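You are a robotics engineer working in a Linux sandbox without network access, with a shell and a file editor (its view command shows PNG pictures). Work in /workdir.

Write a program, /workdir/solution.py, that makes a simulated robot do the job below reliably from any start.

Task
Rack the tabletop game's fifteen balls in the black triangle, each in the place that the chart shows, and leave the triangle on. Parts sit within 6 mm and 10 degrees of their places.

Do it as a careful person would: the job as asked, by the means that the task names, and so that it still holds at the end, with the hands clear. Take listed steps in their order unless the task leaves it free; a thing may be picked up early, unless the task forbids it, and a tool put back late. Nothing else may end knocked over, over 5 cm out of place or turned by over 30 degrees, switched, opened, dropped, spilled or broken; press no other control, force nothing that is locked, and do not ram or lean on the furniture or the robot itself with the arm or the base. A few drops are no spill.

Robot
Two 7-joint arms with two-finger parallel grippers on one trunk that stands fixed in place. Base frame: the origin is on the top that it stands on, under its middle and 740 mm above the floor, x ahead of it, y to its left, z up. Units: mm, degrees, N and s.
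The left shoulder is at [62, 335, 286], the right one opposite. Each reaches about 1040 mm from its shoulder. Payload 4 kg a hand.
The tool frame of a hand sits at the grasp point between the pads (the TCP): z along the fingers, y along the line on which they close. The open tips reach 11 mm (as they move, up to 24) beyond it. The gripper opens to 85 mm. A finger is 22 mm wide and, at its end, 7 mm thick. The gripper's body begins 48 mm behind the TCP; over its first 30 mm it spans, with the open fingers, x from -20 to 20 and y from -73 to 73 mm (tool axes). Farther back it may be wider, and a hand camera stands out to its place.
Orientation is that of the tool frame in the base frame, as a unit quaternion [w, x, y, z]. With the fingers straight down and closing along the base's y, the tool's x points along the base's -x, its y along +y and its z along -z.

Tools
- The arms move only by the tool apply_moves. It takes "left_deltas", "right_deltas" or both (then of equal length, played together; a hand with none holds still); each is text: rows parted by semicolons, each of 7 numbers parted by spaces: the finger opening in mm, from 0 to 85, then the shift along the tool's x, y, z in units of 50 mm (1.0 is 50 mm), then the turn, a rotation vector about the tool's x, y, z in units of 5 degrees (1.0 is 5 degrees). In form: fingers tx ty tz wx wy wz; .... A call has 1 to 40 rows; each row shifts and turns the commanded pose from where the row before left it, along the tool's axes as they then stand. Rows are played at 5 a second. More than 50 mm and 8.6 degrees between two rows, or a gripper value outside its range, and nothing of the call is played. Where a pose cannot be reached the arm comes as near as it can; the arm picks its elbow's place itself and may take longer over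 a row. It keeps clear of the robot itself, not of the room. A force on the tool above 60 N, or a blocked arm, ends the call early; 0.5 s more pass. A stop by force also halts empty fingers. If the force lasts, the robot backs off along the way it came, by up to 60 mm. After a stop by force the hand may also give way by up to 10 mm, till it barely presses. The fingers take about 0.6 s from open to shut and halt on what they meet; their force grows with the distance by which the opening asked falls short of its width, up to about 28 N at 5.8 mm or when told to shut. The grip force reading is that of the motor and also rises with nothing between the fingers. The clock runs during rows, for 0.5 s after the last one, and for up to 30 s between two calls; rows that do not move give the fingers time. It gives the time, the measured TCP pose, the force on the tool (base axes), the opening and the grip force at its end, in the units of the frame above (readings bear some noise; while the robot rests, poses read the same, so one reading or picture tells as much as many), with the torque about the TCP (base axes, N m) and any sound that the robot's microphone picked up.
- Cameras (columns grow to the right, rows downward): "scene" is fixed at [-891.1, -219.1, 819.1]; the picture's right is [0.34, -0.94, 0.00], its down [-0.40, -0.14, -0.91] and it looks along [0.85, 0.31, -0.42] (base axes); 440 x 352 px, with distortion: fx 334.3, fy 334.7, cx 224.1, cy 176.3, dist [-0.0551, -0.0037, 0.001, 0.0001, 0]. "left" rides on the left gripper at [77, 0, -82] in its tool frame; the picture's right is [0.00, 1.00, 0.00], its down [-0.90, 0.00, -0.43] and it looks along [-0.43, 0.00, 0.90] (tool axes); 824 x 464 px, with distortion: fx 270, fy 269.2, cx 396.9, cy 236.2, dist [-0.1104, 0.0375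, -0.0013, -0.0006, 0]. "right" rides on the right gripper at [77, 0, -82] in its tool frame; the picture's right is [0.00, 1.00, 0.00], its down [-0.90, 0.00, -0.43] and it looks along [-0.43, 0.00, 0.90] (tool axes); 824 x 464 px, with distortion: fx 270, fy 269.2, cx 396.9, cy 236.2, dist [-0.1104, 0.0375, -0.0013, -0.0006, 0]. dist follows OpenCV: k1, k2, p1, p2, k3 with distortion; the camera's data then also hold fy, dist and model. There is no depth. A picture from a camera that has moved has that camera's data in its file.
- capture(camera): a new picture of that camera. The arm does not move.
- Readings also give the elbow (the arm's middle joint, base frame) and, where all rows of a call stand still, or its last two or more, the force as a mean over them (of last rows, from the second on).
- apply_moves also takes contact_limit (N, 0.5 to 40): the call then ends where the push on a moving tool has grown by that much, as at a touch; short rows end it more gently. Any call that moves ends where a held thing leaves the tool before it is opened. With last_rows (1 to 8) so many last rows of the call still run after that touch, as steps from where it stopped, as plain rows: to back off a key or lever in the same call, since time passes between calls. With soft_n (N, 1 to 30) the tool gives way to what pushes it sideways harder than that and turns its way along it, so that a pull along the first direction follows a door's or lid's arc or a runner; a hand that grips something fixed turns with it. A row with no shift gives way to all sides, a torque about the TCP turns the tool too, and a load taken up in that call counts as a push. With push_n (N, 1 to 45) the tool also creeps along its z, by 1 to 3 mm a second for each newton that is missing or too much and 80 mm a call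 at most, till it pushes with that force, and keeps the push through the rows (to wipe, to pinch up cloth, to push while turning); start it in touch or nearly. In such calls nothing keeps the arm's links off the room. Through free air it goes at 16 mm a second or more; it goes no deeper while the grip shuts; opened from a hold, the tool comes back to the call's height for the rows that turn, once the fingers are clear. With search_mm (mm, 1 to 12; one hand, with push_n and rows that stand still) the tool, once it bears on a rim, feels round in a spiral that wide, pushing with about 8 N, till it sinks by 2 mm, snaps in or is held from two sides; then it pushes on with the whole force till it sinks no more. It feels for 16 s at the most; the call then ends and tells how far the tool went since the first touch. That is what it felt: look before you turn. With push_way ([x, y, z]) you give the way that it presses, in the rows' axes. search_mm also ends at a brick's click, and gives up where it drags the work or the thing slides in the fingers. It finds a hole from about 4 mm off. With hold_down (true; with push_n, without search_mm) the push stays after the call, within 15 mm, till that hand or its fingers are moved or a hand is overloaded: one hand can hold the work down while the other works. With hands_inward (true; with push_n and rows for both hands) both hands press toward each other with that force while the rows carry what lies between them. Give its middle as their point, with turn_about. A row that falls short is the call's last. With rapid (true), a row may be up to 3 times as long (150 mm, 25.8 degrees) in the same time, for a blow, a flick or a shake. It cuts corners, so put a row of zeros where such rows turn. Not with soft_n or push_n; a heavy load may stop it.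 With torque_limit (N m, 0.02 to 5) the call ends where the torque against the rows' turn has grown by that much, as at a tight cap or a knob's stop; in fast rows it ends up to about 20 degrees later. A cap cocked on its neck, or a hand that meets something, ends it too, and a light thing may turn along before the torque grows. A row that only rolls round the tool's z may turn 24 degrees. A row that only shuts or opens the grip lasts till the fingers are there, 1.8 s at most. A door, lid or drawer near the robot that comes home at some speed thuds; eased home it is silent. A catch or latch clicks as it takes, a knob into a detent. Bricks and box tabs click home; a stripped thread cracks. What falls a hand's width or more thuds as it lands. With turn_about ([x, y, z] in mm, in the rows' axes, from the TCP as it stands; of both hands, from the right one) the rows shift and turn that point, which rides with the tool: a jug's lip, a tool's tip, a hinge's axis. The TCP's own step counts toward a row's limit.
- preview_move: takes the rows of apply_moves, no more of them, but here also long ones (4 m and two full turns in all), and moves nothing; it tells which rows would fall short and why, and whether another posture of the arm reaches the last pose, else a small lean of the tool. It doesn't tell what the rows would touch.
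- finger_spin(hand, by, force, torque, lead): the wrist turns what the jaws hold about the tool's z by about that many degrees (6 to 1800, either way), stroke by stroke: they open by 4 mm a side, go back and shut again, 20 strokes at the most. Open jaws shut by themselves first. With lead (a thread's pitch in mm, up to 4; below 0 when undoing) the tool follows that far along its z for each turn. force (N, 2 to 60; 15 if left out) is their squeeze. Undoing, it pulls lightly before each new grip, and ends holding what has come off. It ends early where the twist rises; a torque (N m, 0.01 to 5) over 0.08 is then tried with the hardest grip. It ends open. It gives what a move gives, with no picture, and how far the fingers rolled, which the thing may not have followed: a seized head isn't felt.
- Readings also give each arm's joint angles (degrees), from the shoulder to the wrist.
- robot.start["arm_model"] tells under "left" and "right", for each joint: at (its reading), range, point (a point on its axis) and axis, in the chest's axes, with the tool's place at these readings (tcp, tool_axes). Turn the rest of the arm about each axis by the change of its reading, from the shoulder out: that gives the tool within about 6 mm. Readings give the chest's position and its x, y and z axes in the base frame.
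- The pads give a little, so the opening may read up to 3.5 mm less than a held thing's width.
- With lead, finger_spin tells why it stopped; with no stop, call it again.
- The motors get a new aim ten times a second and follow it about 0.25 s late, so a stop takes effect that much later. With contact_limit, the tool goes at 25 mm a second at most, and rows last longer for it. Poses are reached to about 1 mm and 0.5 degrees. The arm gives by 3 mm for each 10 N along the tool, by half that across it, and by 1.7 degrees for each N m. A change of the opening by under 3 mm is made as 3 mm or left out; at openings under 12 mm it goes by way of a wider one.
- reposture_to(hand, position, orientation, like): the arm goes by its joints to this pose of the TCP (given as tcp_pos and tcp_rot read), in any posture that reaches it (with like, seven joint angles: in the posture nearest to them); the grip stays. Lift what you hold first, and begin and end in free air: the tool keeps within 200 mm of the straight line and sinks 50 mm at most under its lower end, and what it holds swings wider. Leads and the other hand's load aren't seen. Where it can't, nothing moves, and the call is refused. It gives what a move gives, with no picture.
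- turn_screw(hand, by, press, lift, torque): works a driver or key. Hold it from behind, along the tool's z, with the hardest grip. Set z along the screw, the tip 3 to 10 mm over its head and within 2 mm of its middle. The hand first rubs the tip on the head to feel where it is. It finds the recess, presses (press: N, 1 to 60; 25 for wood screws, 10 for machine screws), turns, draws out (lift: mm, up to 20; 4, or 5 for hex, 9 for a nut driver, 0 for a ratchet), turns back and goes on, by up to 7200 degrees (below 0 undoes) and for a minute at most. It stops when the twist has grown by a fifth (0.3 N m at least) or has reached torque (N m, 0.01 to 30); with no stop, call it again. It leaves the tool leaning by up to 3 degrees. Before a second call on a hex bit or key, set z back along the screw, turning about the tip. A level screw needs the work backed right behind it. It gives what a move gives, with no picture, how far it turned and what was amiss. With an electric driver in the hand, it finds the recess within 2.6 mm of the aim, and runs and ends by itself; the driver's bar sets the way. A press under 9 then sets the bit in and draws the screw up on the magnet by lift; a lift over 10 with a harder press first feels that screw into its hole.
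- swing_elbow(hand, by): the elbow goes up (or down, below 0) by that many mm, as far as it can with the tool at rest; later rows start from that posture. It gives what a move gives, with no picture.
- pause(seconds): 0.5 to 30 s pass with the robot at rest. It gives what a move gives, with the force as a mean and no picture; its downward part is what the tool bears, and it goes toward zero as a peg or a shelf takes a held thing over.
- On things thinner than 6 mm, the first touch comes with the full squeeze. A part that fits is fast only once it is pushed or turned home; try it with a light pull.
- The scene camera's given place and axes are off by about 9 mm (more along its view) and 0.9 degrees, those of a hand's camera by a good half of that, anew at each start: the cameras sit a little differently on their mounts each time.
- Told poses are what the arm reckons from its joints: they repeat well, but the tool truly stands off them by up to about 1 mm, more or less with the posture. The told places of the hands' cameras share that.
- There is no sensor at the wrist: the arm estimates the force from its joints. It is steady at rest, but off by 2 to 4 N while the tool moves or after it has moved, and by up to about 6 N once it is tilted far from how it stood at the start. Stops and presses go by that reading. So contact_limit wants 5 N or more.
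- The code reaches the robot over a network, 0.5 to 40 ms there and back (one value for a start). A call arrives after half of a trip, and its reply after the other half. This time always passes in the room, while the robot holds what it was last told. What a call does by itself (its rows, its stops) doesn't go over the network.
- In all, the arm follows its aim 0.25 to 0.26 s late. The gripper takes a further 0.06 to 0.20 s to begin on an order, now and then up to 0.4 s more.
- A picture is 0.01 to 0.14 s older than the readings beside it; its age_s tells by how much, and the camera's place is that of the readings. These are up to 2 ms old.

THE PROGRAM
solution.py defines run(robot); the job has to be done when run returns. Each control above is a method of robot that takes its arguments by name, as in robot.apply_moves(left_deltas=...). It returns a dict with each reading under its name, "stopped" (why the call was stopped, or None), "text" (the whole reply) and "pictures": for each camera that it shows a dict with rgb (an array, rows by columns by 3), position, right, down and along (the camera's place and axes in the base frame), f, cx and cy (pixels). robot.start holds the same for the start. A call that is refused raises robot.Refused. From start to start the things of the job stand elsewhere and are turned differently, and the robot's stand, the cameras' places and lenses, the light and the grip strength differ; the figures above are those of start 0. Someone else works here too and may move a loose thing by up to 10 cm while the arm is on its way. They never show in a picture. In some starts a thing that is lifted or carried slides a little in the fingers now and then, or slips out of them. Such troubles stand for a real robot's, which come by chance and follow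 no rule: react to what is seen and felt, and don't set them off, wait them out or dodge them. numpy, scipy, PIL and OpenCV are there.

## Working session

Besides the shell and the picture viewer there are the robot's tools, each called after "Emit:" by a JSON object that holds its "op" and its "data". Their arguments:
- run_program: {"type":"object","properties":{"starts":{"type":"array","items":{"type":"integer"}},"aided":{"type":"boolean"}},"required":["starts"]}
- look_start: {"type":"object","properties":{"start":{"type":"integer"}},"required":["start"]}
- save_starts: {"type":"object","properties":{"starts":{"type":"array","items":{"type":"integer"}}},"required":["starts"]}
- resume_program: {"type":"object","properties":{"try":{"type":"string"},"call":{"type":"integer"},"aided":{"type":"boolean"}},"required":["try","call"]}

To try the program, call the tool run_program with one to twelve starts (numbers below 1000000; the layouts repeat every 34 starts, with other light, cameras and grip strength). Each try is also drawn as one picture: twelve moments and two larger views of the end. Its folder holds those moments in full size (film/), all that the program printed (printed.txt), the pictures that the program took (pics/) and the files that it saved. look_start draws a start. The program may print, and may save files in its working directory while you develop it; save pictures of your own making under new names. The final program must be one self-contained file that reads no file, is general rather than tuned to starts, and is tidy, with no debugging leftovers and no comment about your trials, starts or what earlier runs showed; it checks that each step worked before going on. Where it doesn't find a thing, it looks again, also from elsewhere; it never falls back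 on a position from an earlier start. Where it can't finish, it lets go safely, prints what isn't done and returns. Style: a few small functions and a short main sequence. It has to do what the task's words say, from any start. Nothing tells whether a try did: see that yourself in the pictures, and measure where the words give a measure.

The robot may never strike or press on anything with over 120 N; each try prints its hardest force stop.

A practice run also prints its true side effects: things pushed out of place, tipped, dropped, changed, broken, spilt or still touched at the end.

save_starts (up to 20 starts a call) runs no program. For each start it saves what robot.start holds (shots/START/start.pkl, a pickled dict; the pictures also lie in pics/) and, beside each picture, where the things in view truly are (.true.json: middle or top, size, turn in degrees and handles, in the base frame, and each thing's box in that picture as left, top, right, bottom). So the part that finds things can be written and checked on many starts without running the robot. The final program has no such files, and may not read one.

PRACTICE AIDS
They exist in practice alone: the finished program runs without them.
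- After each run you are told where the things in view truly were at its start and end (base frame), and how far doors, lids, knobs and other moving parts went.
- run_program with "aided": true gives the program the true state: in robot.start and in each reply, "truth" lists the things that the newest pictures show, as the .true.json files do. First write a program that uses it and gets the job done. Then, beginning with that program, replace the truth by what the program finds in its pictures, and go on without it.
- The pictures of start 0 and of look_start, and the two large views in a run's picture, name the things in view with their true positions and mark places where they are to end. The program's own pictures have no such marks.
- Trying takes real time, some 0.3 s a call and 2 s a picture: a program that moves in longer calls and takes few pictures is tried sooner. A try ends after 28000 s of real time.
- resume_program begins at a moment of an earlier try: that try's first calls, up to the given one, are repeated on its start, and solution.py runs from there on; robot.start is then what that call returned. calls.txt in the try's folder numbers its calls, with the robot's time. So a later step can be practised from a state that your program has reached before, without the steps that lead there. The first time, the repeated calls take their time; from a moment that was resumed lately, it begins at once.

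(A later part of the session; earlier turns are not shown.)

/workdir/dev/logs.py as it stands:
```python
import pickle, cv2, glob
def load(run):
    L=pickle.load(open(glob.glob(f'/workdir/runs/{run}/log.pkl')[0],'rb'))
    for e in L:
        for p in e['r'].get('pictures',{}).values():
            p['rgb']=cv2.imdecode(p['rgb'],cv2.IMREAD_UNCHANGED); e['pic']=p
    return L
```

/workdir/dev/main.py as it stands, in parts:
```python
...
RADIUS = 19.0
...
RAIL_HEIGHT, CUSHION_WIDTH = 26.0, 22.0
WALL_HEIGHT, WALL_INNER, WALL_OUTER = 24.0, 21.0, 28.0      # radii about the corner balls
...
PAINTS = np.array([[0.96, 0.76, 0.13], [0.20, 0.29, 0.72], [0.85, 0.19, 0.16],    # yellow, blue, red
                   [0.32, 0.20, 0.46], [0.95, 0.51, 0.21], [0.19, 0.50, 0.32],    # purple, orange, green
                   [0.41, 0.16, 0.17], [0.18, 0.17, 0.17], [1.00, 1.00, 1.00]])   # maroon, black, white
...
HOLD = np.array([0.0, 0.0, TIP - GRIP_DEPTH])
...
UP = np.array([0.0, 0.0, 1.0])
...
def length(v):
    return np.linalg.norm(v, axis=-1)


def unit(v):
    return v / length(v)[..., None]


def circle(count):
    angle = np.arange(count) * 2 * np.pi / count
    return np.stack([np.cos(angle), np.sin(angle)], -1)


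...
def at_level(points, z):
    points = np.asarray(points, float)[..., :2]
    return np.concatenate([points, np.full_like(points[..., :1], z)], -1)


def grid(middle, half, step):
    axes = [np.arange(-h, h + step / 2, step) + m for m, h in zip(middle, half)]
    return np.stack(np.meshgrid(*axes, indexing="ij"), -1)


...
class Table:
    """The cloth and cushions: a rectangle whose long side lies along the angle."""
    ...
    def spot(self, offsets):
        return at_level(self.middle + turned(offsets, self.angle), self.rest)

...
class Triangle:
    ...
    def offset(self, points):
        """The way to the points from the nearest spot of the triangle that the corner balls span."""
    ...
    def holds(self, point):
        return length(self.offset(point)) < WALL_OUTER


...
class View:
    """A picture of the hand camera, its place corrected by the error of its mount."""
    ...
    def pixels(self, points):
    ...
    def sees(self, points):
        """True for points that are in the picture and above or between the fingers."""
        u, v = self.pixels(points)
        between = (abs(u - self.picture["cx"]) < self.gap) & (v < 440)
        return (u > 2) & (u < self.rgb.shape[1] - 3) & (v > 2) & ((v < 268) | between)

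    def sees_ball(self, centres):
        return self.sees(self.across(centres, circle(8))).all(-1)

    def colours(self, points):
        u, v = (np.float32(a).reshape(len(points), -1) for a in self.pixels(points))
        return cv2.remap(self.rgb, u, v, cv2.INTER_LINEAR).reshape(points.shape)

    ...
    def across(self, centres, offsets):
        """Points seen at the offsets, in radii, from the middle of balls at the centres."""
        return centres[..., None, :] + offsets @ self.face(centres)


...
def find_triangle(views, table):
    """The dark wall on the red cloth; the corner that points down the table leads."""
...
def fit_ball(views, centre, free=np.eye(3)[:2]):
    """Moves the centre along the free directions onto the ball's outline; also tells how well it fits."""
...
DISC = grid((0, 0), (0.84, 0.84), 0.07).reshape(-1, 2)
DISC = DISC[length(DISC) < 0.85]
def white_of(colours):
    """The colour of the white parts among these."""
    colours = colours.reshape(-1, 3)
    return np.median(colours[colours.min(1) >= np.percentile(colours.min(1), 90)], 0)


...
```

View /tmp/a.png

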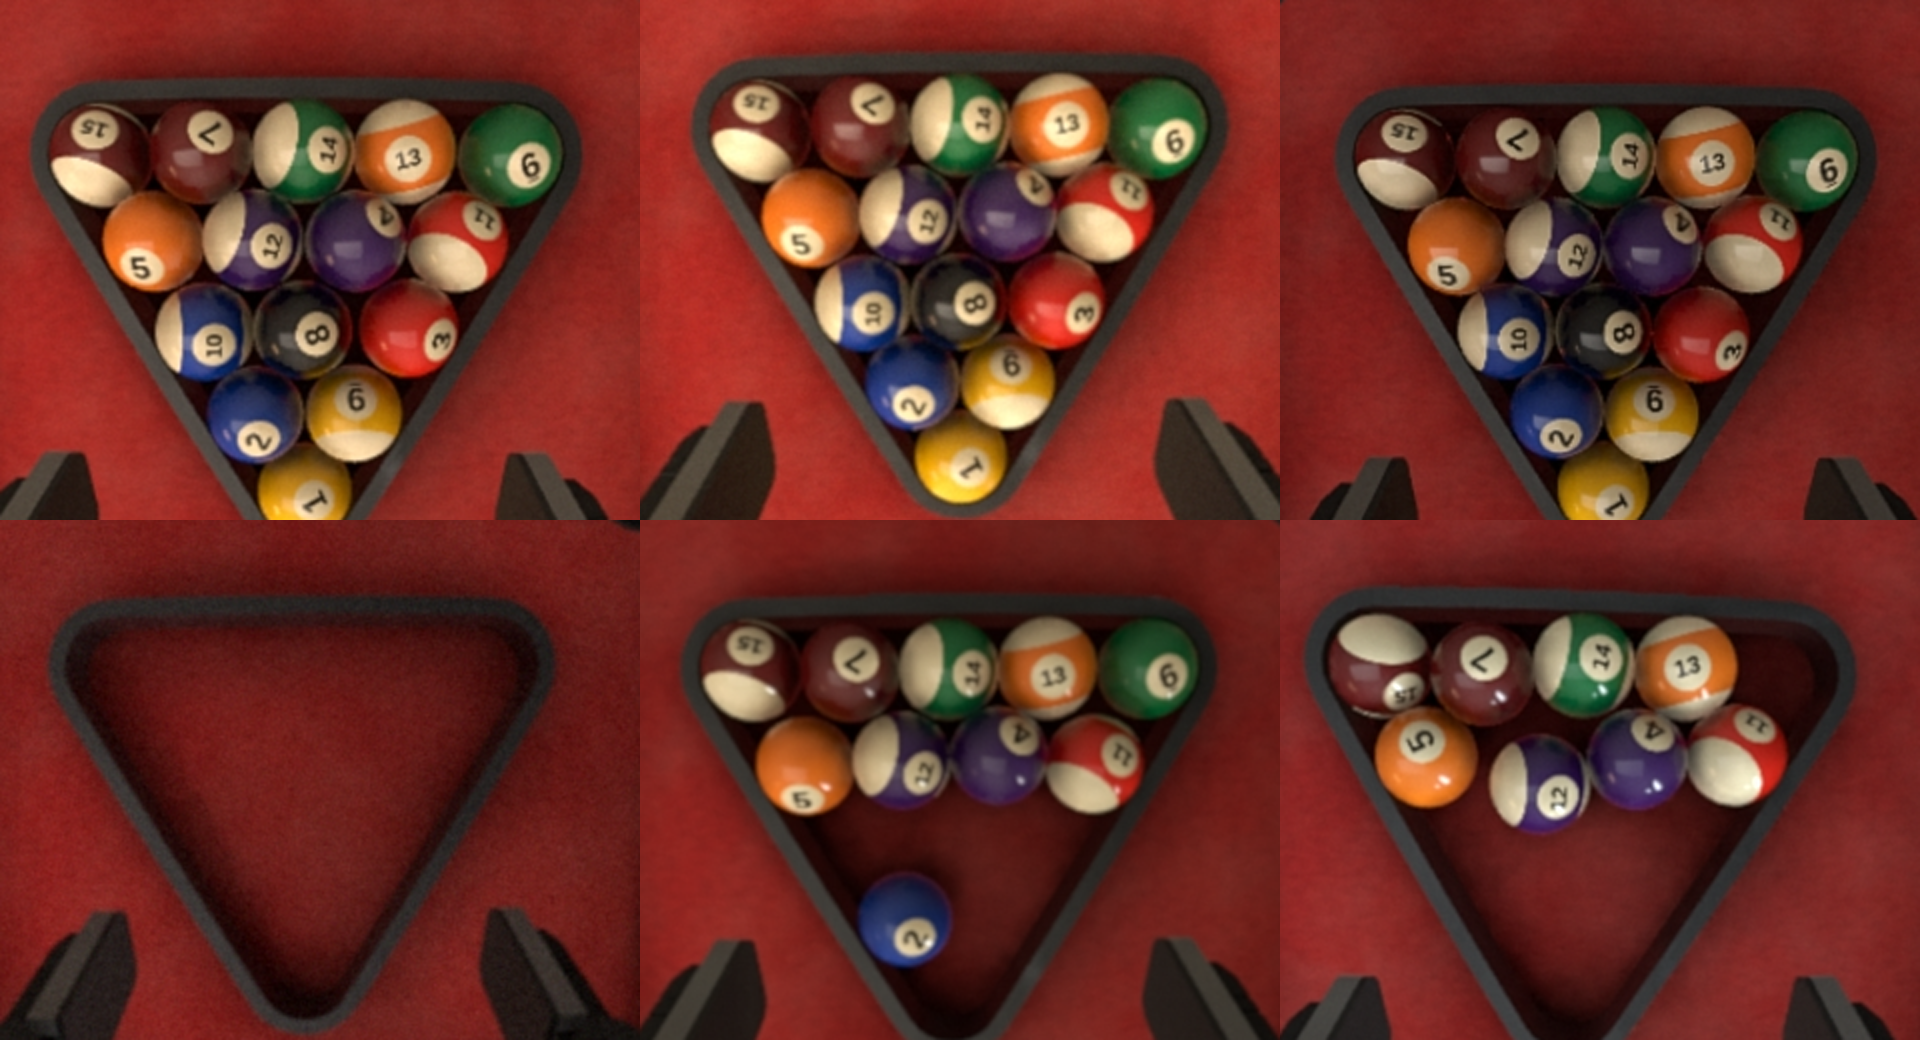

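```bash
cd /workdir; python -c "import matplotlib; print(matplotlib.__version__)"; cat > dev/t8.py <<'EOF'
import sys,pickle; sys.path.insert(0,'/workdir/dev')
from main import *
np.set_printoptions(precision=2,suppress=True,linewidth=200)
S=pickle.load(open('/tmp/surveys.pkl','rb'))
runs=sorted({s['run'] for s in S})
tiles=[]
for run in runs:
    ss=[s for s in S if s['run']==run]; tb=Table(*ss[0]['table'])
    print(run)
    for s in (ss[0],ss[12]):
        row=[]
        for p in s['pics']:
            v=View(p,s['mount']); C=np.array([s['truth'][n] for n in range(1,16)],float); C=C[v.sees_ball(C)]
            pts=at_level(tb.spot(grid((0,0),tb.half-40,10)),50); col=v.colours(pts)[v.sees(pts)]
            row+= [white_of(v.colours(v.across(C,DISC))).round() if len(C) else None,np.median(col,0).round(),v.rgb[440,[100,200]].mean(0).round()]
        print('  ',*row)
    s=ss[12]; im=np.full((2,320,480,3),128,np.uint8)
    for p in s['pics'][:1]+ss[0]['pics'][2:]:
        tr=s['truth'] if p is s['pics'][0] else ss[0]['truth']
        v=View(p,s['mount']); C=np.array([tr[n] for n in range(1,16)],float); ok=v.sees_ball(C)
        col=v.colours(v.across(C,DISC)); w=white_of(col[ok])
        pts=at_level(tb.spot(grid((0,0),tb.half-30,4)),69); m=v.sees(pts)&(length(pts[...,None,:]-C).min(-1)>23)
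        for c,paint in [(v.colours(pts)[m],(255,150,200))]+[(col[n],PAINTS[n%8]*255) for n in range(15) if ok[n]]:
            l=np.log(c/w+.03); x=(l[:,0]-l[:,1])*130+170; 
            for k,y in enumerate(((l[:,2]-l[:,1])*-100+130,-l[:,0]*100+30)):
                im[k][np.clip(y,0,319).astype(int),np.clip(x,0,479).astype(int)]=paint
    tiles.append(np.vstack(im))
cv2.imwrite('/tmp/a.png',np.vstack([np.hstack(tiles[:3]),np.hstack(tiles[3:6])])[...,::-1])
EOF
python dev/t8.py
```

```text
010_start10
   [172. 160. 129.] [100.  29.  24.] [35. 32. 27.] [174. 154. 125.] [83. 22. 18.] [26. 23. 19.] [189. 165. 133.] [94. 26. 21.] [36. 30. 24.]
   [204. 183. 144.] [106.  33.  28.] [36. 33. 28.] [171. 152. 120.] [101.  28.  23.] [29. 26. 22.] [174. 153. 123.] [98. 26. 21.] [30. 26. 21.]
010_start11
   [175. 168. 144.] [114.  36.  34.] [30. 30. 28.] [200. 184. 161.] [109.  33.  31.] [27. 28. 26.] [201. 187. 162.] [108.  33.  30.] [25. 23. 21.]
   [217. 206. 176.] [114.  37.  34.] [29. 30. 28.] [214. 201. 173.] [118.  37.  34.] [28. 28. 26.] [210. 198. 172.] [125.  38.  36.] [26. 24. 23.]
010_start12
   [155. 139. 111.] [110.  31.  28.] [93. 86. 73.] [209. 180. 149.] [118.  34.  30.] [86. 71. 55.] [207. 181. 149.] [118.  34.  29.] [66. 59. 54.]
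   [186. 167. 136.] [109.  33.  29.] [78. 71. 59.] [203. 181. 147.] [125.  36.  32.] [86. 70. 51.] [188. 163. 131.] [132.  37.  33.] [64. 58. 53.]
010_start3
   [199. 174. 137.] [141.  41.  34.] [36. 32. 26.] [222. 186. 148.] [129.  36.  30.] [32. 28. 23.] [206. 173. 136.] [117.  32.  26.] [27. 21. 16.]
   [241. 208. 163.] [134.  40.  33.] [32. 28. 23.] [207. 178. 139.] [127.  35.  29.] [27. 22. 18.] [198. 167. 132.] [135.  37.  30.] [26. 21. 16.]
010_start6
   [184. 161. 122.] [142.  40.  32.] [113.  98.  75.] [238. 204. 159.] [149.  42.  34.] [112.  89.  60.] [243. 208. 157.] [144.  41.  32.] [147. 144. 138.]
   [248. 219. 168.] [148.  44.  35.] [112.  96.  74.] [254. 232. 179.] [165.  47.  38.] [111.  88.  60.] [219. 179. 132.] [158.  44.  35.] [139. 132. 123.]
010_start8
   [136. 117.  94.] [99. 27. 24.] [70. 60. 52.] [195. 167. 139.] [102.  27.  23.] [62. 49. 39.] [205. 176. 147.] [113.  31.  27.] [71. 63. 58.]
   [187. 162. 134.] [89. 26. 23.] [57. 48. 40.] [187. 160. 132.] [100.  27.  23.] [55. 43. 34.] [198. 170. 142.] [121.  32.  28.] [58. 52. 47.]Traceback (most recent call last):
  File "<string>", line 1, in <module>
    import matplotlib; print(matplotlib.__version__)
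    ^^^^^^^^^^^^^^^^^
ModuleNotFoundError: No module named 'matplotlib'
```

View /tmp/a.png

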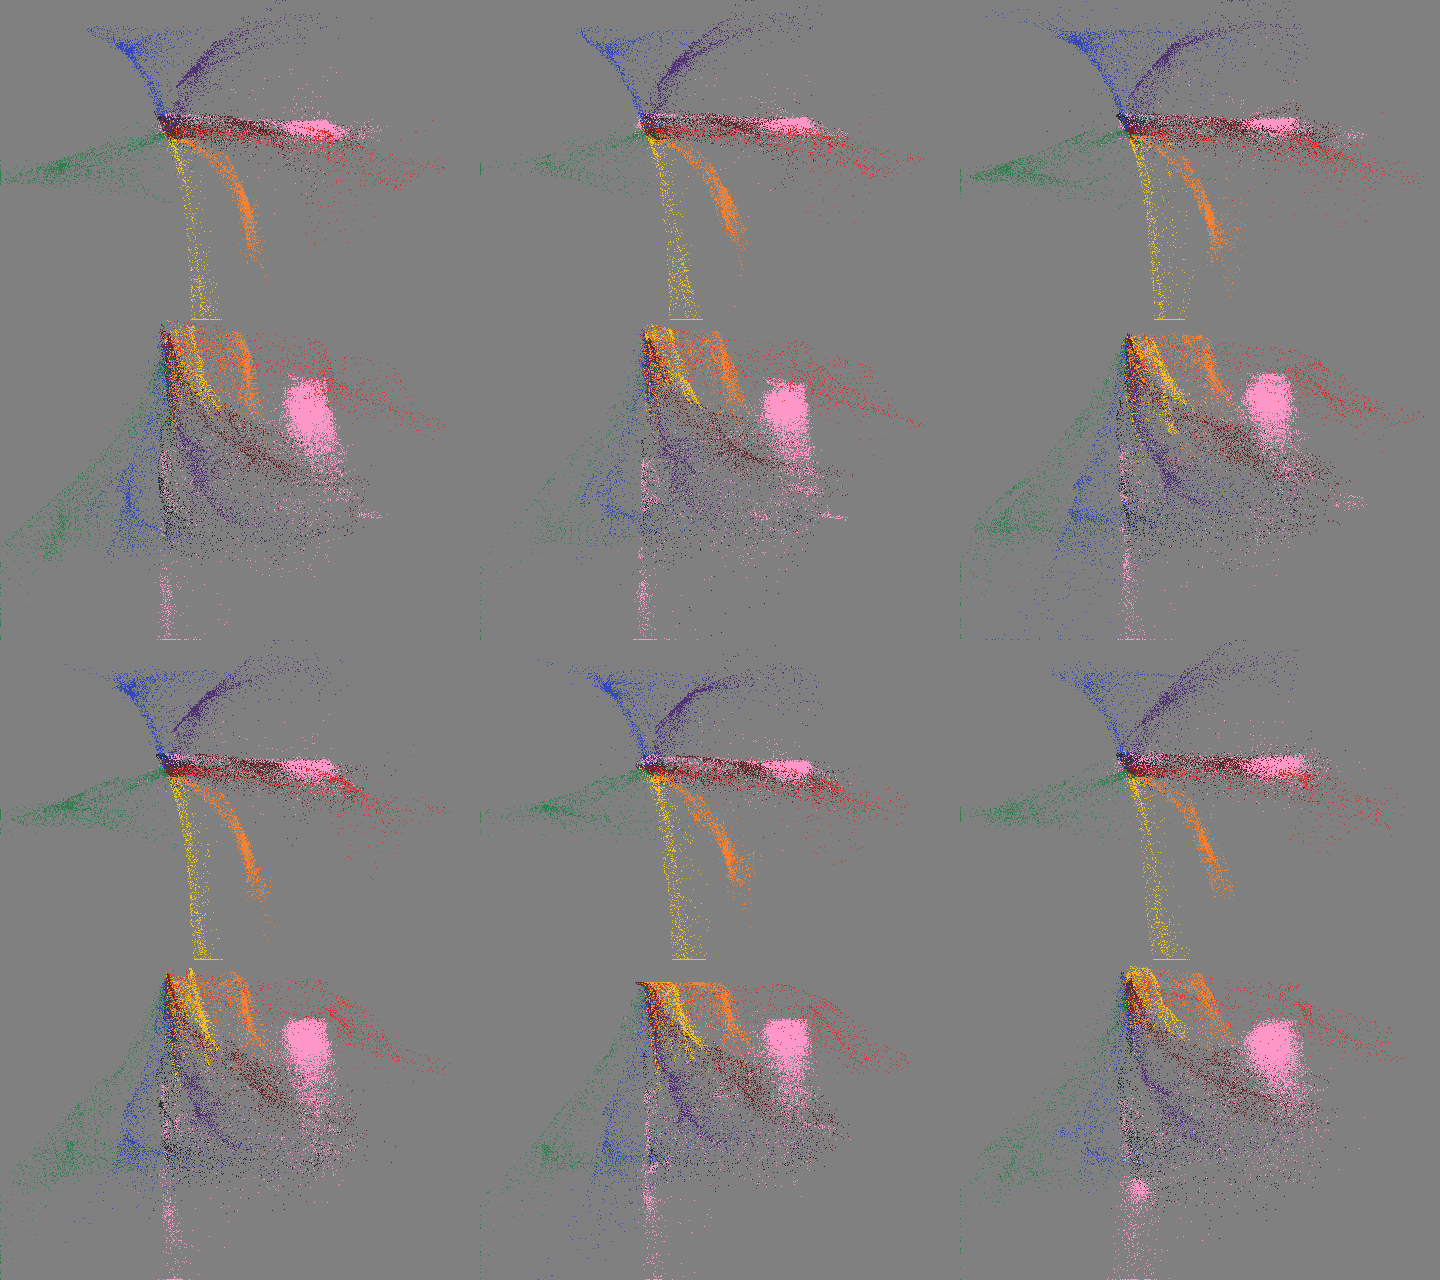

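```bash
cd /workdir; cat > dev/t9.py <<'EOF'
import sys,pickle; sys.path.insert(0,'/workdir/dev')
from main import *
np.set_printoptions(precision=2,suppress=True,linewidth=200)
S=pickle.load(open('/tmp/surveys.pkl','rb'))
CL=np.array([.58,.18,.19])
X=[];Y=[]
for s in S[::2]:
    tb=Table(*s['table'])
    for p in s['pics']:
        v=View(p,s['mount']); rgb=v.rgb; cloth=np.median(rgb[rgb[...,0]>2.5*rgb[...,1]+10],0); v.rgb=np.float32(rgb*CL/cloth)
        C=np.array([s['truth'][n] for n in range(1,16)],float); ok=v.sees_ball(C)
        col=v.colours(v.across(C,DISC))[:,::3]
        for n in np.flatnonzero(ok): X.append(col[n]); Y+= [n+1]*len(col[n])
        pts=at_level(tb.spot(grid((0,0),tb.half-50,12)),69); m=v.sees(pts)&(length(pts[...,None,:]-C).min(-1)>23)
        X.append(v.colours(pts)[m]); Y+=[0]*m.sum()
X=np.vstack(X); Y=np.array(Y); np.savez('/tmp/px.npz',X=X,Y=Y)
cv2.setRNGSeed(0)
for n in range(16):
    l=np.float32(np.log(X[Y==n]+.1)); _,lab,c=cv2.kmeans(l,5,None,(3,30,1e-3),2,cv2.KMEANS_PP_CENTERS)
    w=np.bincount(lab.ravel())/len(l); o=np.argsort(-w)
    print(n,*[f'{w[k]:.2f}{np.exp(c[k])-.1}' for k in o])
EOF
python dev/t9.py
```

```text
0 0.45[0.57 0.18 0.19] 0.36[0.66 0.22 0.23] 0.10[0.41 0.12 0.12] 0.06[0.14 0.07 0.07] 0.04[0.24 0.22 0.25]
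1 0.24[0.8  0.63 0.05] 0.23[1.   0.84 0.2 ] 0.20[1.02 1.   0.83] 0.17[0.76 0.7  0.5 ] 0.17[0.53 0.38 0.05]
2 0.28[0.17 0.25 0.6 ] 0.25[0.14 0.16 0.41] 0.22[0.75 0.78 0.86] 0.17[0.32 0.4  0.76] 0.09[0.11 0.09 0.2 ]
3 0.31[0.7  0.17 0.13] 0.21[0.54 0.08 0.04] 0.20[0.87 0.29 0.29] 0.14[0.84 0.54 0.54] 0.13[1.05 0.95 0.96]
4 0.38[0.25 0.16 0.39] 0.26[0.33 0.25 0.51] 0.15[0.48 0.43 0.59] 0.13[0.17 0.09 0.25] 0.08[0.76 0.75 0.79]
5 0.32[0.9  0.49 0.21] 0.23[0.71 0.37 0.14] 0.20[1.   0.65 0.41] 0.16[0.98 0.92 0.86] 0.10[0.52 0.24 0.06]
6 0.33[0.15 0.4  0.25] 0.20[0.24 0.53 0.37] 0.17[0.12 0.27 0.15] 0.15[0.8  0.87 0.84] 0.14[0.48 0.61 0.54]
7 0.36[0.37 0.16 0.16] 0.24[0.46 0.25 0.27] 0.15[0.57 0.45 0.48] 0.13[0.28 0.09 0.08] 0.12[0.8  0.76 0.75]
8 0.29[0.16 0.14 0.15] 0.20[0.13 0.05 0.05] 0.20[0.27 0.26 0.28] 0.17[0.47 0.48 0.49] 0.15[0.8  0.82 0.81]
9 0.36[0.98 0.98 0.92] 0.24[0.78 0.72 0.52] 0.20[0.6  0.43 0.03] 0.13[0.77 0.61 0.14] 0.07[0.47 0.41 0.32]
10 0.30[0.91 0.95 1.  ] 0.24[0.6  0.63 0.75] 0.18[0.17 0.23 0.54] 0.17[0.3  0.38 0.78] 0.11[0.12 0.14 0.35]
11 0.30[0.98 0.95 0.94] 0.23[0.68 0.18 0.15] 0.22[0.79 0.66 0.63] 0.14[0.68 0.39 0.36] 0.11[0.46 0.07 0.05]
12 0.28[0.96 0.97 0.96] 0.27[0.71 0.68 0.69] 0.19[0.27 0.19 0.4 ] 0.17[0.44 0.39 0.54] 0.09[0.16 0.1  0.24]
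13 0.26[0.79 0.69 0.6 ] 0.23[0.97 0.94 0.89] 0.20[0.79 0.44 0.19] 0.19[0.85 0.56 0.34] 0.12[0.62 0.33 0.1 ]
14 0.30[0.9  0.92 0.88] 0.24[0.63 0.68 0.62] 0.21[0.16 0.42 0.28] 0.17[0.33 0.54 0.42] 0.09[0.07 0.26 0.15]
15 0.30[0.98 0.98 0.97] 0.23[0.35 0.15 0.15] 0.20[0.69 0.62 0.6 ] 0.13[0.23 0.05 0.04] 0.13[0.49 0.33 0.32]
```

```bash
cd /workdir; cat > dev/det.py <<'EOF'
from main import *
import main
CLOTH=np.array([.59,.19,.20])
PAINT=np.array([[.82,.65,.10],[.18,.25,.58],[.78,.16,.13],[.27,.18,.43],[.86,.46,.19],[.16,.42,.27],[.38,.17,.17],[.17,.16,.17],[.85,.85,.83],CLOTH])
P=dict(shade=.55,off=.1,disc=.84,wr=1.,wp=1.,fine=(.93,1.05),coarse=(.88,1.09),pw=8,excl=35.5,wf=1.,tr=.15,temp=.03)
def nearest_paint(colours):
    def scale(c):
        l=np.log(c+P['off']); return np.float32(l-P['shade']*l.mean(-1,keepdims=True))
    p=scale(PAINT)
    return (scale(colours)@p.T*2-(p*p).sum(1)).argmax(-1)
class V(View):
    def __init__(s,pic,mount,gap=85):
        View.__init__(s,pic,mount,gap); rgb=s.rgb
        s.rgb=np.float32(rgb*CLOTH/np.median(rgb[rgb[...,0]>2.5*rgb[...,1]+10],0))
        s.labels=np.uint8(nearest_paint(s.rgb))
    def paints(s,points):
        u,v=(np.float32(a) for a in s.pixels(points))
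        return cv2.remap(s.labels,u,v,cv2.INTER_NEAREST)
D=grid((0,0),(1,1),.143).reshape(-1,2); D=D[length(D)<1]
def evidence(views,centres,rings):
    total=np.zeros((len(centres),11)); count=np.full(len(centres),1e-9)
    for view in views:
        seen=np.flatnonzero(view.sees_ball(centres))
        for part in np.array_split(seen,len(seen)//4000+1) if len(seen) else []:
            inner,outer=(np.log(view.colours(view.across(centres[part],circle(36)*s))+.1) for s in rings)
            radial=length(outer-inner)**2
            around=sum(length(np.roll(r,1,1)-r)**2 for r in (inner,outer))/2
            rnd=((radial-around)/(radial+around+P['tr']**2)).mean(1)
            sh=(view.paints(view.across(centres[part],D*P['disc']))[...,None]==np.arange(10)).mean(1)
            way=view.eye-centres[part]; w=(way[:,2]/length(way))**P['pw']*(200/length(way))**2
            total[part]+=np.c_[sh,rnd]*w[:,None]; count[part]+=w
    total/=count[:,None]
    return total[:,:-1],total[:,-1]
def score(sh,rnd): return P['wr']*rnd+P['wp']*(sh[:,:8].max(1)+sh[:,8]-1)
def detect(views,table,triangle):
    pts=table.spot(grid((0,0),table.half-CUSHION_WIDTH-RADIUS+6,3)).reshape(-1,3)
    reach=length(triangle.offset(pts)); pts=pts[(reach<WALL_INNER-RADIUS+2)|(reach>WALL_OUTER+RADIUS-2)]
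    sh,rnd=evidence(views,pts,P['coarse']); sc=score(sh,rnd); out=[]
    sc[sh[:,8]<.01]=-9
    while sc.max()>-.15 and len(out)<18:
        f=at_level(grid(pts[sc.argmax(),:2],(3,3),.5).reshape(-1,2),table.rest)
        fs,fr=evidence(views,f,P['fine']); q=fr+P['wf']*(fs[:,:8].max(1)+fs[:,8]-1)
        w=np.exp((q-q.max())/P['temp']); c=w@f/w.sum()
        out.append((c,sc.max(),fs[q.argmax()],q.max(),rnd[sc.argmax()]))
        sc[length(pts-c)<P['excl']]=-9
    return out
EOF
cat > dev/t10.py <<'EOF'
import sys,pickle,time; sys.path.insert(0,'/workdir/dev')
from det import *
np.set_printoptions(precision=2,suppress=True,linewidth=200)
S=pickle.load(open('/tmp/surveys.pkl','rb'))
for a in sys.argv[2:]:
    k,v=a.split('='); P[k]=eval(v)
E={n:[] for n in range(1,16)}; Q={n:[] for n in range(1,16)}; W={n:[] for n in range(1,16)}; F=[]; t=time.time(); miss=0; wrong=0
for s in S[::int(sys.argv[1])]:
    tb=Table(*s['table']); vs=[V(p,s['mount']) for p in s['pics']]
    tr=find_triangle([View(p,s['mount']) for p in s['pics']],tb)
    out=detect(vs,tb,tr); C=np.array([s['truth'][n] for n in range(1,16)],float)
    c=np.array([o[0] for o in out]); d=length(c[:,None]-C); good=d.min(1)<9
    inr=np.array([tr.holds(x) for x in c]); e=(c-C[d.argmin(1)])[:,:2]
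    for m in (inr,~inr):
        if (m&good).sum()>2: e[m]-=np.median(e[m&good],0)
    for o,g,n,x in zip(out,good,d.argmin(1)+1,e):
        if g: E[n].append(length(x)); Q[n].append(o[1]); W[n].append(o[2][8]); wrong+= o[2][:8].argmax()!=(n-1)%8
        else: F.append((round(o[1],2),s['run'],s['i'],o[0][:2].round().tolist(),o[2].round(2),round(o[4],2)))
    miss+=15-good.sum()
    if good.sum()<15: print('miss',s['run'],s['i'],[(n+1,C[n]) for n in range(15) if d[:,n].min()>9])
print('time',time.time()-t,'miss',miss,'wrongpaint',wrong)
print('rms ',np.array([np.sqrt(np.mean(np.square(E[n]))) for n in E])); print('max ',np.array([np.max(E[n]) for n in E])); print('minq',np.array([np.min(Q[n]) for n in E]))
print('white',np.array([np.max(W[n]) if n<9 else np.min(W[n]) for n in E]), np.array([np.min(W[n]) for n in range(1,9)]))
for f in sorted(F,key=lambda f:-f[0])[:4]: print(*f)
EOF
python dev/t10.py 3
```

```text
time 47.5590295791626 miss 0 wrongpaint 2
rms  [0.98 1.5  0.94 1.02 0.5  1.15 1.12 1.58 0.77 0.6  1.86 0.79 0.86 1.49 1.23]
max  [1.98 2.24 1.58 2.48 1.13 2.69 3.18 4.45 1.49 1.2  3.98 1.72 2.44 4.4  2.88]
minq [0.41 0.5  0.05 0.36 0.55 0.6  0.29 0.19 0.49 0.52 0.27 0.41 0.61 0.58 0.42]
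white [0.46 0.34 0.34 0.38 0.35 0.35 0.43 0.38 0.52 0.46 0.44 0.49 0.24 0.23 0.45] [0.3  0.22 0.16 0.09 0.15 0.07 0.11 0.21]
```

```bash
cd /workdir; cat > dev/t11.py <<'EOF'
import sys,pickle,time; sys.path.insert(0,'/workdir/dev')
from det import *
np.set_printoptions(precision=1,suppress=True,linewidth=200)
S=pickle.load(open('/tmp/surveys.pkl','rb'))[::3]
rng=np.random.default_rng(0)
VS=[[V(p,s['mount']) for p in s['pics']] for s in S]
def fine(rings,wf,temp=.03,tr=.15,pw=8,disc=.84):
    def f(vs,c):
        P.update(tr=tr,pw=pw,disc=disc)
        g=at_level(grid(c[:2],(3.5,3.5),.7).reshape(-1,2),c[2]); fs,fr=evidence(vs,g,rings); q=fr+wf*(fs[:,:8].max(1)+fs[:,8])
        w=np.exp((q-q.max())/temp); return w@g/w.sum()
    return f
def edge(vs,c):
    v=max((v for v in vs if v.sees_ball(c)),key=lambda v:unit(v.eye-c)[2]**8/length(v.eye-c)**2); return fit_ball([v],c)[0]
main.tone=lambda c:np.log(c+.1)
def test(name,f):
    E={(n,k):[] for n in range(15) for k in (0,1)}
    for s,vs in zip(S,VS):
        tb=Table(*s['table']); C=at_level(np.array([s['truth'][n] for n in range(1,16)],float),tb.rest); inr=C[:,0]>tb.middle[0]+60
        e=np.array([f(vs,c+[*rng.uniform(-1.5,1.5,2),0]) for c in C])-C
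        for m in (inr,~inr):
            if m.sum()>2: e[m]-=np.median(e[m],0)
        for n in range(15): E[n,int(inr[n])].append(length(e[n]))
    print(name)
    for k in (0,1): 
        a=np.concatenate([E[n,k] for n in range(15)]); print('  ',k,round(np.sqrt(np.mean(a**2)),2),np.array([np.max(E[n,k]) for n in range(15)]))
for a in sys.argv[1:]: test(a,eval(a))
EOF
python dev/t11.py edge "fine((.93,1.05),1)" "fine((.93,1.05),0)" "fine((.93,1.05),.4,.02,.3)" & python dev/t11.py "fine((.9,1.08),0,.02,.3)" "fine((.9,1.08),0,.02,.6)" "fine((.85,1.05),0,.02,.3)" "fine((.95,1.05),0,.02,.3)" > /tmp/o2; wait; cat /tmp/o2
```

```text
fine((.9,1.08),0,.02,.3)
   0 0.97 [1.1 1.5 1.9 1.7 0.6 1.5 1.3 2.5 1.6 1.3 3.5 0.8 0.7 2.1 2.2]
   1 1.15 [1.9 1.3 1.1 1.1 1.3 0.8 4.4 6.  1.1 1.5 1.8 1.8 2.8 1.8 1.9]
fine((.9,1.08),0,.02,.6)
   0 0.92 [1.2 1.5 2.  1.9 0.6 1.2 1.3 2.4 1.5 1.1 2.9 0.9 0.9 1.9 1.8]
   1 1.08 [1.3 1.  0.9 1.  0.9 0.6 4.1 5.9 1.  1.  1.4 1.6 2.6 1.7 1.4]
fine((.85,1.05),0,.02,.3)
   0 1.23 [1.1 1.5 1.7 1.8 0.5 1.7 1.2 2.3 1.4 2.6 3.4 0.7 0.7 3.3 3. ]
   1 1.45 [1.5 1.6 1.2 1.5 2.  1.7 5.  4.9 1.3 2.5 2.9 2.7 2.8 2.3 4.7]
fine((.95,1.05),0,.02,.3)
   0 0.88 [1.  1.6 1.8 2.1 0.6 1.1 1.6 2.6 1.3 0.8 2.4 0.8 0.8 2.  1.3]
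   1 0.7 [1.3 0.8 0.8 0.8 0.8 1.  3.4 2.2 0.8 1.  1.2 1.5 2.  1.6 1.6]Traceback (most recent call last):
  File "/workdir/dev/t11.py", line 27, in <module>
    for a in sys.argv[1:]: test(a,eval(a))
                           ~~~~^^^^^^^^^^^
  File "/workdir/dev/t11.py", line 20, in test
    e=np.array([f(vs,c+[*rng.uniform(-1.5,1.5,2),0]) for c in C])-C
                ~^^^^^^^^^^^^^^^^^^^^^^^^^^^^^^^^^^^
  File "/workdir/dev/t11.py", line 14, in edge
    v=max((v for v in vs if v.sees_ball(c)),key=lambda v:unit(v.eye-c)[2]**8/length(v.eye-c)**2); return fit_ball([v],c)[0]
ValueError: max() iterable argument is empty
```

```bash
cd /workdir; sed -i 's/v=max((v for v in vs if v.sees_ball(c)),key=lambda v:unit/v=max(vs,key=lambda v:v.sees_ball(c)*unit/; s/^S=pickle.load(open(.\/tmp\/surveys.pkl.,.rb.))\[::3\]/S=[s for s in pickle.load(open("\/tmp\/surveys.pkl","rb")) if abs(s["pics"][0]["right"][0])<.2][::2]/' dev/t11.py
python dev/t11.py edge "fine((.95,1.05),0,.02,.3)" "fine((.95,1.05),.3,.02,.3)" "fine((.96,1.04),0,.02,.3)" "fine((.96,1.04),.2,.02,.5)" > /tmp/o1 & python dev/t11.py  "fine((.95,1.05),0,.02,.6)" "fine((.95,1.05),0,.02,.15)" "fine((.97,1.03),0,.02,.2)" "fine((.95,1.05),0,.02,.3,30)" "fine((.96,1.07),0,.02,.3)"  > /tmp/o2; wait; cat /tmp/o1 /tmp/o2
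```

```text
edge
   0 0.99 [1.4 1.7 1.8 2.6 0.8 1.3 2.  2.2 1.3 1.5 1.8 1.2 0.8 1.7 2.8]
   1 0.77 [0.9 1.2 0.7 1.2 0.8 1.  3.9 3.9 0.6 0.7 1.2 3.3 1.2 3.1 1.7]
fine((.95,1.05),0,.02,.3)
   0 0.89 [1.1 1.5 1.8 2.  0.6 1.3 1.4 2.7 1.4 1.  2.6 0.7 0.8 1.6 1.5]
   1 0.77 [1.3 1.  0.9 0.9 0.9 0.9 3.3 4.  0.9 0.9 1.1 2.8 1.6 3.1 1.7]
fine((.95,1.05),.3,.02,.3)
   0 0.92 [1.  2.  1.7 2.2 0.6 1.4 1.4 2.9 1.4 1.  2.8 0.7 0.9 2.1 1.3]
   1 0.78 [1.4 1.  0.8 0.9 1.  1.1 3.3 3.9 0.9 1.1 1.2 2.8 1.8 3.1 1.8]
fine((.96,1.04),0,.02,.3)
   0 0.88 [1.  1.7 1.8 2.2 0.6 1.1 1.6 2.7 1.2 1.  2.3 0.7 0.8 1.7 1.4]
   1 0.74 [1.2 1.  0.9 0.9 0.9 0.9 3.  5.  1.  1.  1.1 2.7 1.6 3.  1.9]
fine((.96,1.04),.2,.02,.5)
   0 0.86 [1.2 1.7 1.6 2.1 0.8 1.5 1.2 2.6 1.1 1.  2.1 0.8 1.  2.  1.3]
   1 0.7 [1.3 1.  0.8 0.9 0.9 0.9 2.3 3.5 1.  0.9 1.3 2.7 1.8 2.3 1.6]
fine((.95,1.05),0,.02,.6)
   0 0.83 [1.3 1.6 1.8 1.9 0.7 1.5 1.4 2.5 1.1 1.1 1.7 0.8 0.9 1.6 1.1]
   1 0.74 [1.1 1.  0.8 0.8 0.8 0.7 3.4 4.1 1.  0.9 1.3 2.4 1.8 2.3 1.5]
fine((.95,1.05),0,.02,.15)
   0 0.91 [1.  1.7 1.9 2.  0.6 1.3 1.4 2.6 1.6 1.1 3.  0.8 0.9 1.3 1.9]
   1 0.83 [1.7 1.  0.8 0.8 1.  1.7 3.5 4.5 1.  1.  1.2 2.8 1.5 3.1 1.8]
fine((.97,1.03),0,.02,.2)
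   0 0.87 [1.1 1.6 1.9 2.  0.5 1.3 1.4 2.8 1.3 1.  2.7 0.8 0.9 1.7 1.4]
   1 0.71 [1.5 1.  0.8 0.8 1.  1.2 1.6 1.4 1.  1.1 1.1 2.8 1.7 3.2 2. ]
fine((.95,1.05),0,.02,.3,30)
   0 0.89 [1.  1.6 1.8 2.2 0.6 1.1 1.6 2.8 1.4 1.1 1.8 0.9 0.8 1.6 2.3]
   1 0.8 [1.2 1.2 1.  0.9 1.  1.1 3.4 5.2 1.1 1.1 1.3 2.8 1.6 3.  2. ]
fine((.96,1.07),0,.02,.3)
   0 0.84 [1.  1.6 1.7 1.9 0.6 1.4 1.8 2.8 1.3 1.2 1.4 0.9 0.6 1.1 1.4]
   1 0.75 [1.5 1.1 0.7 1.  0.9 1.1 3.4 4.1 1.1 0.9 1.1 2.8 1.8 2.3 1.6]
```

```bash
cd /workdir; cat > dev/events.py <<'EOF'
import sys,pickle,glob,numpy as np
from scipy.spatial.transform import Rotation as R
np.set_printoptions(precision=1,suppress=True,linewidth=220)
for f in sorted(glob.glob(f'/workdir/runs/{sys.argv[1]}/log.pkl')):
    L=pickle.load(open(f,'rb')); print(f.split('/')[-2]); prev={}; offs=[]; cur=None
    for i,e in enumerate(L):
        r=e['r']
        if 'right_tcp_pos' not in r: continue
        p=np.array(r['right_tcp_pos']); t=R.from_quat(np.roll(r['right_tcp_rot'],-1)); now={}
        for x in r.get('truth') or []:
            now[x['name']]=np.array(x['centre'])
        held=None
        if 36<r['right_width']<40 and r['right_finger_force']>3:
            b={k:t.inv().apply(v-p) for k,v in now.items() if 'ball' in k}
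            if b:
                k=min(b,key=lambda k:np.linalg.norm(b[k]-[0,0,18]))
                if np.linalg.norm(b[k]-[0,0,18])<20:
                    held=k
                    if cur is None: cur=[]; offs.append((i,k,cur))
                    cur.append(b[k])
        else: cur=None
        for k,v in now.items():
            if k in prev and k!=held and np.linalg.norm(v-prev[k][0])>6 and min(np.linalg.norm((p-v)[:2]),np.linalg.norm((p-prev[k][0])[:2]))>110 : print('   moved far from hand',i,prev[k][1],e['who'][-3:],k,prev[k][0],v)
            prev[k]=(v,i)
    a=np.array([c[0] for _,_,c in offs]); print('  carries',len(offs),'first offset mean',a.mean(0),'sd',a.std(0),'max change',max(np.ptp(c,axis=0).max() for _,_,c in offs).round(1))
    for i,k,c in offs:
        if np.ptp(c,axis=0).max()>2.3: print('   slide',i,k,*c)
EOF
python dev/events.py '0[01][09]_*'
```

```text
009_start2
  carries 8 first offset mean [ 0.1  0.3 18.9] sd [0.9 0.3 0.3] max change 1.3
010_start10
  carries 12 first offset mean [-0.7  0.4 18.1] sd [0.9 0.3 0.5] max change 1.6
010_start11
   moved far from hand 290 289 ['g', 'pick', 'set_fingers'] mini twelve ball [ 666. -166.   69.] [ 672. -163.   69.]
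   moved far from hand 361 360 ['g', 'pick', 'set_fingers'] mini twelve ball [ 672. -163.   69.] [ 676. -168.   69.]
  carries 14 first offset mean [-0.1 -0.2 19.5] sd [0.9 0.3 2.1] max change 1.2
010_start12
  carries 15 first offset mean [ 2.4 -0.3 18.4] sd [0.7 0.4 0.4] max change 2.7
   slide 63 mini seven ball [ 2.1 -1.1 18.4] [ 2.1 -0.6 19.1] [ 1.1  1.7 18. ] [ 1.9  1.2 17.5] [ 1.6  1.4 17.8]
010_start3
  carries 15 first offset mean [ 0.8 -0.1 18.7] sd [0.7 0.2 0.3] max change 2.8
   slide 243 mini three ball [ 1.2  0.1 18.6] [ 1.5 -0.1 18.7] [ 1.6  0.3 16.4] [ 1.7 -0.2 15.9] [ 1.2 -0.8 15.9]
010_start6
  carries 15 first offset mean [ 1.6 -0.  18.9] sd [0.6 0.3 0.4] max change 4.3
   slide 79 mini four ball [ 3.1  0.1 19.4] [ 2.9  0.4 19.1] [ 1.9 -0.  16.5] [ 1.8  0.2 16. ] [ 1.8 -0.  16.5]
   slide 97 mini thirteen ball [ 1.4  0.3 18.9] [ 0.8  0.3 18.6] [ 1.3 -0.2 16.9] [ 1.3 -0.1 16.2] [ 0.8  0.3 16.5]
   slide 114 mini five ball [ 0.9 -0.4 19.3] [ 0.4  0.  15.4] [ 0.5 -0.  15. ] [ 0.2 -0.8 15. ] [ 0.3 -0.5 15.4]
   slide 149 mini fifteen ball [ 2.2  0.4 19.4] [ 2.  -0.1 19. ] [ 1.7  0.6 18.7] [ 1.8  0.2 16. ] [ 1.4 -0.1 16.5]
   slide 219 mini ten ball [ 1.7 -0.4 18.4] [ 1.7  0.3 18.7] [ 1.3 -0.1 18.1] [ 1.2  0.4 15.9] [ 1.8  0.4 16.5]
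010_start8
  carries 6 first offset mean [ 0.  -0.3 19.1] sd [0.9 0.3 0.5] max change 1.1
```

```bash
cd /workdir; python - <<'EOF'
import pickle,numpy as np
L=pickle.load(open('runs/010_start6/log.pkl','rb'))
for i in list(range(77,86))+list(range(113,120)):
    r=L[i]['r']; t=[x for x in r.get('truth',[]) if ('four ' if i<100 else 'five ') in x['name']]
    print(i,L[i]['who'][-3:-1],r.get('clock'),r.get('right_tcp_pos'),r.get('right_width'),r.get('right_finger_force'),r.get('right_force'),[{k:v for k,v in x.items() if k in('centre','turn','yaw')} for x in t])
print(t); print(L[100]['r'].keys())
EOF
grep -c . runs/010_start6/calls.txt; sed -n 80,84p runs/010_start6/calls.txt | cut -c1-300; cat tools_list.py | head -30
```

```text
77 ['g', 'pick'] None None None None None [{'centre': [254.0, -256.0, 69.0], 'yaw': 5.0}]
78 ['g', 'pick'] 118.9 [256.4, -254.0, 88.4] 54.0 0.1 [0.4, 0.2, 0.0] [{'centre': [254.0, -256.0, 69.0], 'yaw': 5.0}]
79 ['g', 'pick'] 120.5 [256.8, -254.4, 88.3] 38.0 24.4 [-0.5, 0.1, -0.2] [{'centre': [254.0, -257.0, 69.0], 'yaw': 5.0}]
80 ['pick', 'rise'] 121.8 [256.9, -254.1, 133.9] 38.0 24.9 [1.4, 1.3, -2.6] [{'centre': [254.0, -257.0, 115.0], 'yaw': 5.0}]
81 ['g', 'put'] 126.5 [710.0, -185.6, 133.5] 37.6 23.7 [-0.4, -0.6, -2.8] [{'centre': [711.0, -184.0, 117.0], 'yaw': 64.0}]
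82 ['g', 'put'] None None None None None [{'centre': [711.0, -184.0, 117.0], 'yaw': 64.0}]
83 ['g', 'put'] 127.9 [709.9, -184.4, 102.0] 37.6 24.4 [-0.4, -2.1, -0.6] [{'centre': [711.0, -183.0, 86.0], 'yaw': 64.0}]
84 ['g', 'put'] 129.6 [710.1, -184.5, 88.5] 37.6 24.5 [0.3, -2.9, -1.1] [{'centre': [711.0, -183.0, 72.0], 'yaw': 64.0}]
85 ['g', 'put'] 131.0 [710.1, -184.5, 88.6] 43.3 0.1 [0.5, -2.7, -0.6] [{'centre': [711.0, -183.0, 69.0], 'yaw': 64.0}]
113 ['g', 'pick'] 167.4 [386.0, -169.5, 88.4] 54.3 0.1 [1.5, -1.1, -1.4] [{'centre': [387.0, -169.0, 69.0], 'yaw': -29.0}]
114 ['g', 'pick'] 169.0 [386.1, -169.4, 88.3] 38.0 25.1 [1.5, -1.3, -1.1] [{'centre': [387.0, -169.0, 69.0], 'yaw': -29.0}]
115 ['pick', 'rise'] 170.3 [386.6, -169.0, 134.4] 37.6 23.9 [-0.4, 0.2, -2.1] [{'centre': [387.0, -169.0, 119.0], 'yaw': -29.0}]
116 ['g', 'put'] 173.8 [710.7, -107.5, 133.0] 37.6 23.8 [-1.7, -1.0, -1.1] [{'centre': [711.0, -108.0, 118.0], 'yaw': -89.0}]
117 ['g', 'put'] None None None None None [{'centre': [711.0, -108.0, 118.0], 'yaw': -89.0}]
118 ['g', 'put'] 175.2 [710.2, -107.2, 102.0] 37.6 23.6 [0.8, 0.8, -2.4] [{'centre': [711.0, -107.0, 87.0], 'yaw': -89.0}]
119 ['g', 'put'] 176.9 [710.4, -106.9, 88.4] 37.6 24.5 [-0.6, -1.1, -0.4] [{'centre': [711.0, -107.0, 73.0], 'yaw': -89.0}]
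[{'name': 'mini five ball', 'centre': [711.0, -107.0, 73.0], 'size': [38.0, 38.0, 38.0], 'yaw': -89.0, 'tilt': 58, 'foot_top_z': [47.0, 100.0]}]
dict_keys(['stopped', 'taken', 'truth', 'pictures'])
335
80 120.5 s apply_moves
81 121.8 s apply_moves
82 126.5 s apply_moves
83 126.5 s capture
84 127.9 s apply_moves
import json,pickle,glob
for s in range(34):
    t={}
    for c in ['scene','left','right']:
        for th in json.load(open(f'shots/{s}/pics/000_{c}.true.json'))['things']: t[th['name']]=th
    d=pickle.load(open(f'shots/{s}/start.pkl','rb'))
    print(s,len(t),'L',d['left_tcp_pos'],'R',d['right_tcp_pos'], 'chest',d['chest position'])
    print('   ',[ (n.replace('mini ','').replace(' ball',''),[int(x) for x in v['centre']], v['yaw']) for n,v in t.items() if n in('mini one ball','mini four ball','mini ten ball','mini six ball') or 'ball' not in n])
```

```bash
cd /workdir; cat > dev/t12.py <<'EOF'
import sys,pickle,time; sys.path.insert(0,'/workdir/dev')
from det import *
import logs
np.set_printoptions(precision=1,suppress=True,linewidth=200)
S=pickle.load(open('/tmp/surveys.pkl','rb'))
P.update(tr=.3)
def loc(vs,c,axes,half,step,rings=(.97,1.03),temp=.02):
    g=c+grid(np.zeros(len(half)),half,step).reshape(-1,len(half))@axes; fs,fr=evidence(vs,g,rings); q=fr+.1*(fs[:,:8].max(1)+fs[:,8])
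    w=np.exp((q-q.max())/temp); return w@g/w.sum()
for run in sorted({s['run'] for s in S}):
    s0=[s for s in S if s['run']==run][0]; L=logs.load(run); tb=Table(*s0['table']); H=[];K=[];K2=[]
    for i,e in enumerate(L):
        if 'pic' not in e or not {'pick','put'}&set(e['who']): continue
        r=L[i-1]['r']; t=Rotation.from_quat(np.roll(r['right_tcp_rot'],-1)); p=r['right_tcp_pos']+t.apply(HOLD)
        v=V(e['pic'],s0['mount'],999); C=np.array([e['truth'][n] for n in range(1,16)],float)
        if 'pick' in e['who']:
            d=length(C-(p-55*UP)); n=d.argmin()
            if d[n]<4 and C[n,0]<tb.middle[0]+60: H.append(loc([v],at_level(C[n],tb.rest),np.eye(3)[:2],(4,4),.5)-C[n])
        else:
            n=length(C-p).argmin(); A=t.as_matrix().T[[0,2]]
            c=loc([v],p,A,(7,7),.5); K.append([n+1,*(A@(C[n]-p)),*(A@(c-C[n]))])
    H=np.array(H); K=np.array(K); print(run,'hover err',H.mean(0),H.std(0),' held err xz',K[:,3:].mean(0),K[:,3:].std(0))
    if run[-1] in '63': print(K.T)
    Z=[]
    for s in [s for s in S if s['run']==run][10::4]:
        vs=[V(p,s['mount']) for p in s['pics']]
        for n in range(1,16):
            c=np.array(s['truth'][n],float)
            if c[0]>tb.middle[0]+60: Z.append((n,loc(vs,c+3*UP,np.eye(3),(3,3,9),1)[2]-tb.rest))
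    Z=np.array(Z); print('   z max',np.array([Z[Z[:,0]==n,1].max(initial=-9) for n in range(1,16)]))
EOF
python dev/t12.py
```

```text
010_start10 hover err [ 0.7  0.5 -0.3] [0.7 0.7 0. ]  held err xz [ 1.4 -0.3] [1.1 1.3]
   z max [-9.   2.4 -9.   4.2  2.6  3.2  3.7 -9.   3.  -9.   2.6  4.1  4.7  4.7  5.7]
010_start11 hover err [ 0.1 -0.9  0.3] [0.6 0.2 0. ]  held err xz [-0.   0.2] [1.5 1.2]
   z max [-9.  -9.  -9.   3.1  2.8  1.8  4.5 -9.  -9.  -9.   2.5  4.2  4.5  4.1  2.5]
010_start12 hover err [-2.7 -0.1  0.3] [0.6 0.4 0. ]  held err xz [-1.7 -0.3] [1.1 1.1]
   z max [1.6 1.1 1.9 2.7 0.9 0.4 2.4 1.  1.7 1.5 1.7 1.9 0.3 1.7 2.1]
010_start3 hover err [-0.8 -0.2  0.4] [0.6 0.3 0. ]  held err xz [-0.8  0. ] [0.8 1.2]
[[14.  12.   7.   4.  13.   5.  11.  15.   6.   2.   9.  10.   3.   1.   8. ]
 [ 0.6  0.2  1.3  1.8  0.2  1.3  0.4  1.1  0.8  0.1  1.7  0.5  1.6 -0.3  2.5]
 [-0.2 -0.8 -1.8  0.8 -0.3  1.2 -0.2 -0.5  0.3  0.5  0.1  0.7 -2.1 -0.6 -0. ]
 [-2.2 -1.5 -2.6 -0.7 -1.1  0.7  0.1 -0.6 -1.  -0.1 -0.7 -0.2 -0.2 -0.7 -1.3]
 [ 0.2  0.4  1.3 -0.5  2.5 -2.2 -1.  -0.1  1.5 -0.  -1.3 -1.  -0.9  0.1  1.3]]
   z max [1.  1.1 2.5 2.5 1.8 1.2 2.8 3.4 1.1 2.1 2.2 2.3 1.7 2.1 1. ]
010_start6 hover err [-1.7 -0.2  0.8] [0.7 0.3 0. ]  held err xz [-1.3 -0.6] [1.1 1.7]
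[[14.  12.   7.   4.  13.   5.  11.  15.   6.   2.   9.  10.   3.   1.   8. ]
 [ 1.   1.7  1.1  1.9  1.3  0.5  2.3  1.7  2.5  1.1  1.3  1.3  2.5  0.6  1.7]
 [-0.1  0.4  0.6 -2.  -1.6 -3.5  1.1  0.2  0.1 -0.1  0.1 -0.4  0.5  0.3  0.2]
 [-2.5 -1.8 -3.8 -0.2 -2.1 -0.1 -0.2 -0.9 -3.  -0.6 -0.9 -0.  -1.7 -0.4 -1.5]
 [-0.1 -1.2  1.3 -1.8  0.5 -2.4 -2.8  0.5  4.2 -0.6 -1.9 -2.1 -0.4 -1.8 -0. ]]
   z max [ 0.1  1.8  1.8  1.3  0.9  0.7 -0.9 -0.2  0.7  1.   0.4  2.   1.3  1.3  2.6]
010_start8 hover err [ 0.  -1.   0.6] [0.6 0.3 0. ]  held err xz [-0.3 -0.2] [1.5 1.6]
   z max [-9.  -9.  -9.   4.5 -9.  -9.   2.7 -9.  -9.  -9.  -9.   2.2  6.3  5.1  5.5]
```

```bash
cd /workdir; cat > dev/t13.py <<'EOF'
import sys,pickle; sys.path.insert(0,'/workdir/dev')
from det import *
S=pickle.load(open('/tmp/surveys.pkl','rb'))
for a in sys.argv[1:]: exec(a)
tiles=[]
for run,i,k in (('010_start3',300,0),('010_start6',20,2),('010_start12',20,2),('010_start8',20,2),('010_start10',215,0),('010_start11',20,2)):
    s=min((s for s in S if s['run']==run and abs(s['pics'][0]['right'][0])<.1),key=lambda s:abs(s['i']-i))
    v=V(s['pics'][k],s['mount']); pal=PAINT*255; pal[8]=255; pal[9]=(255,170,220)
    sl=np.s_[80:340,260:540] if k==0 else np.s_[0:260,260:540]
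    tiles.append(cv2.resize(np.hstack([np.uint8(np.clip(v.rgb*230,0,255))[sl],np.uint8(pal)[v.labels][sl]]),None,fx=1.6,fy=1.6,interpolation=cv2.INTER_NEAREST))
cv2.imwrite('/tmp/a.png',np.vstack([np.hstack(tiles[i:i+2]) for i in (0,2,4)])[...,::-1])
EOF
python dev/t13.py
```

```text
(no output)
```

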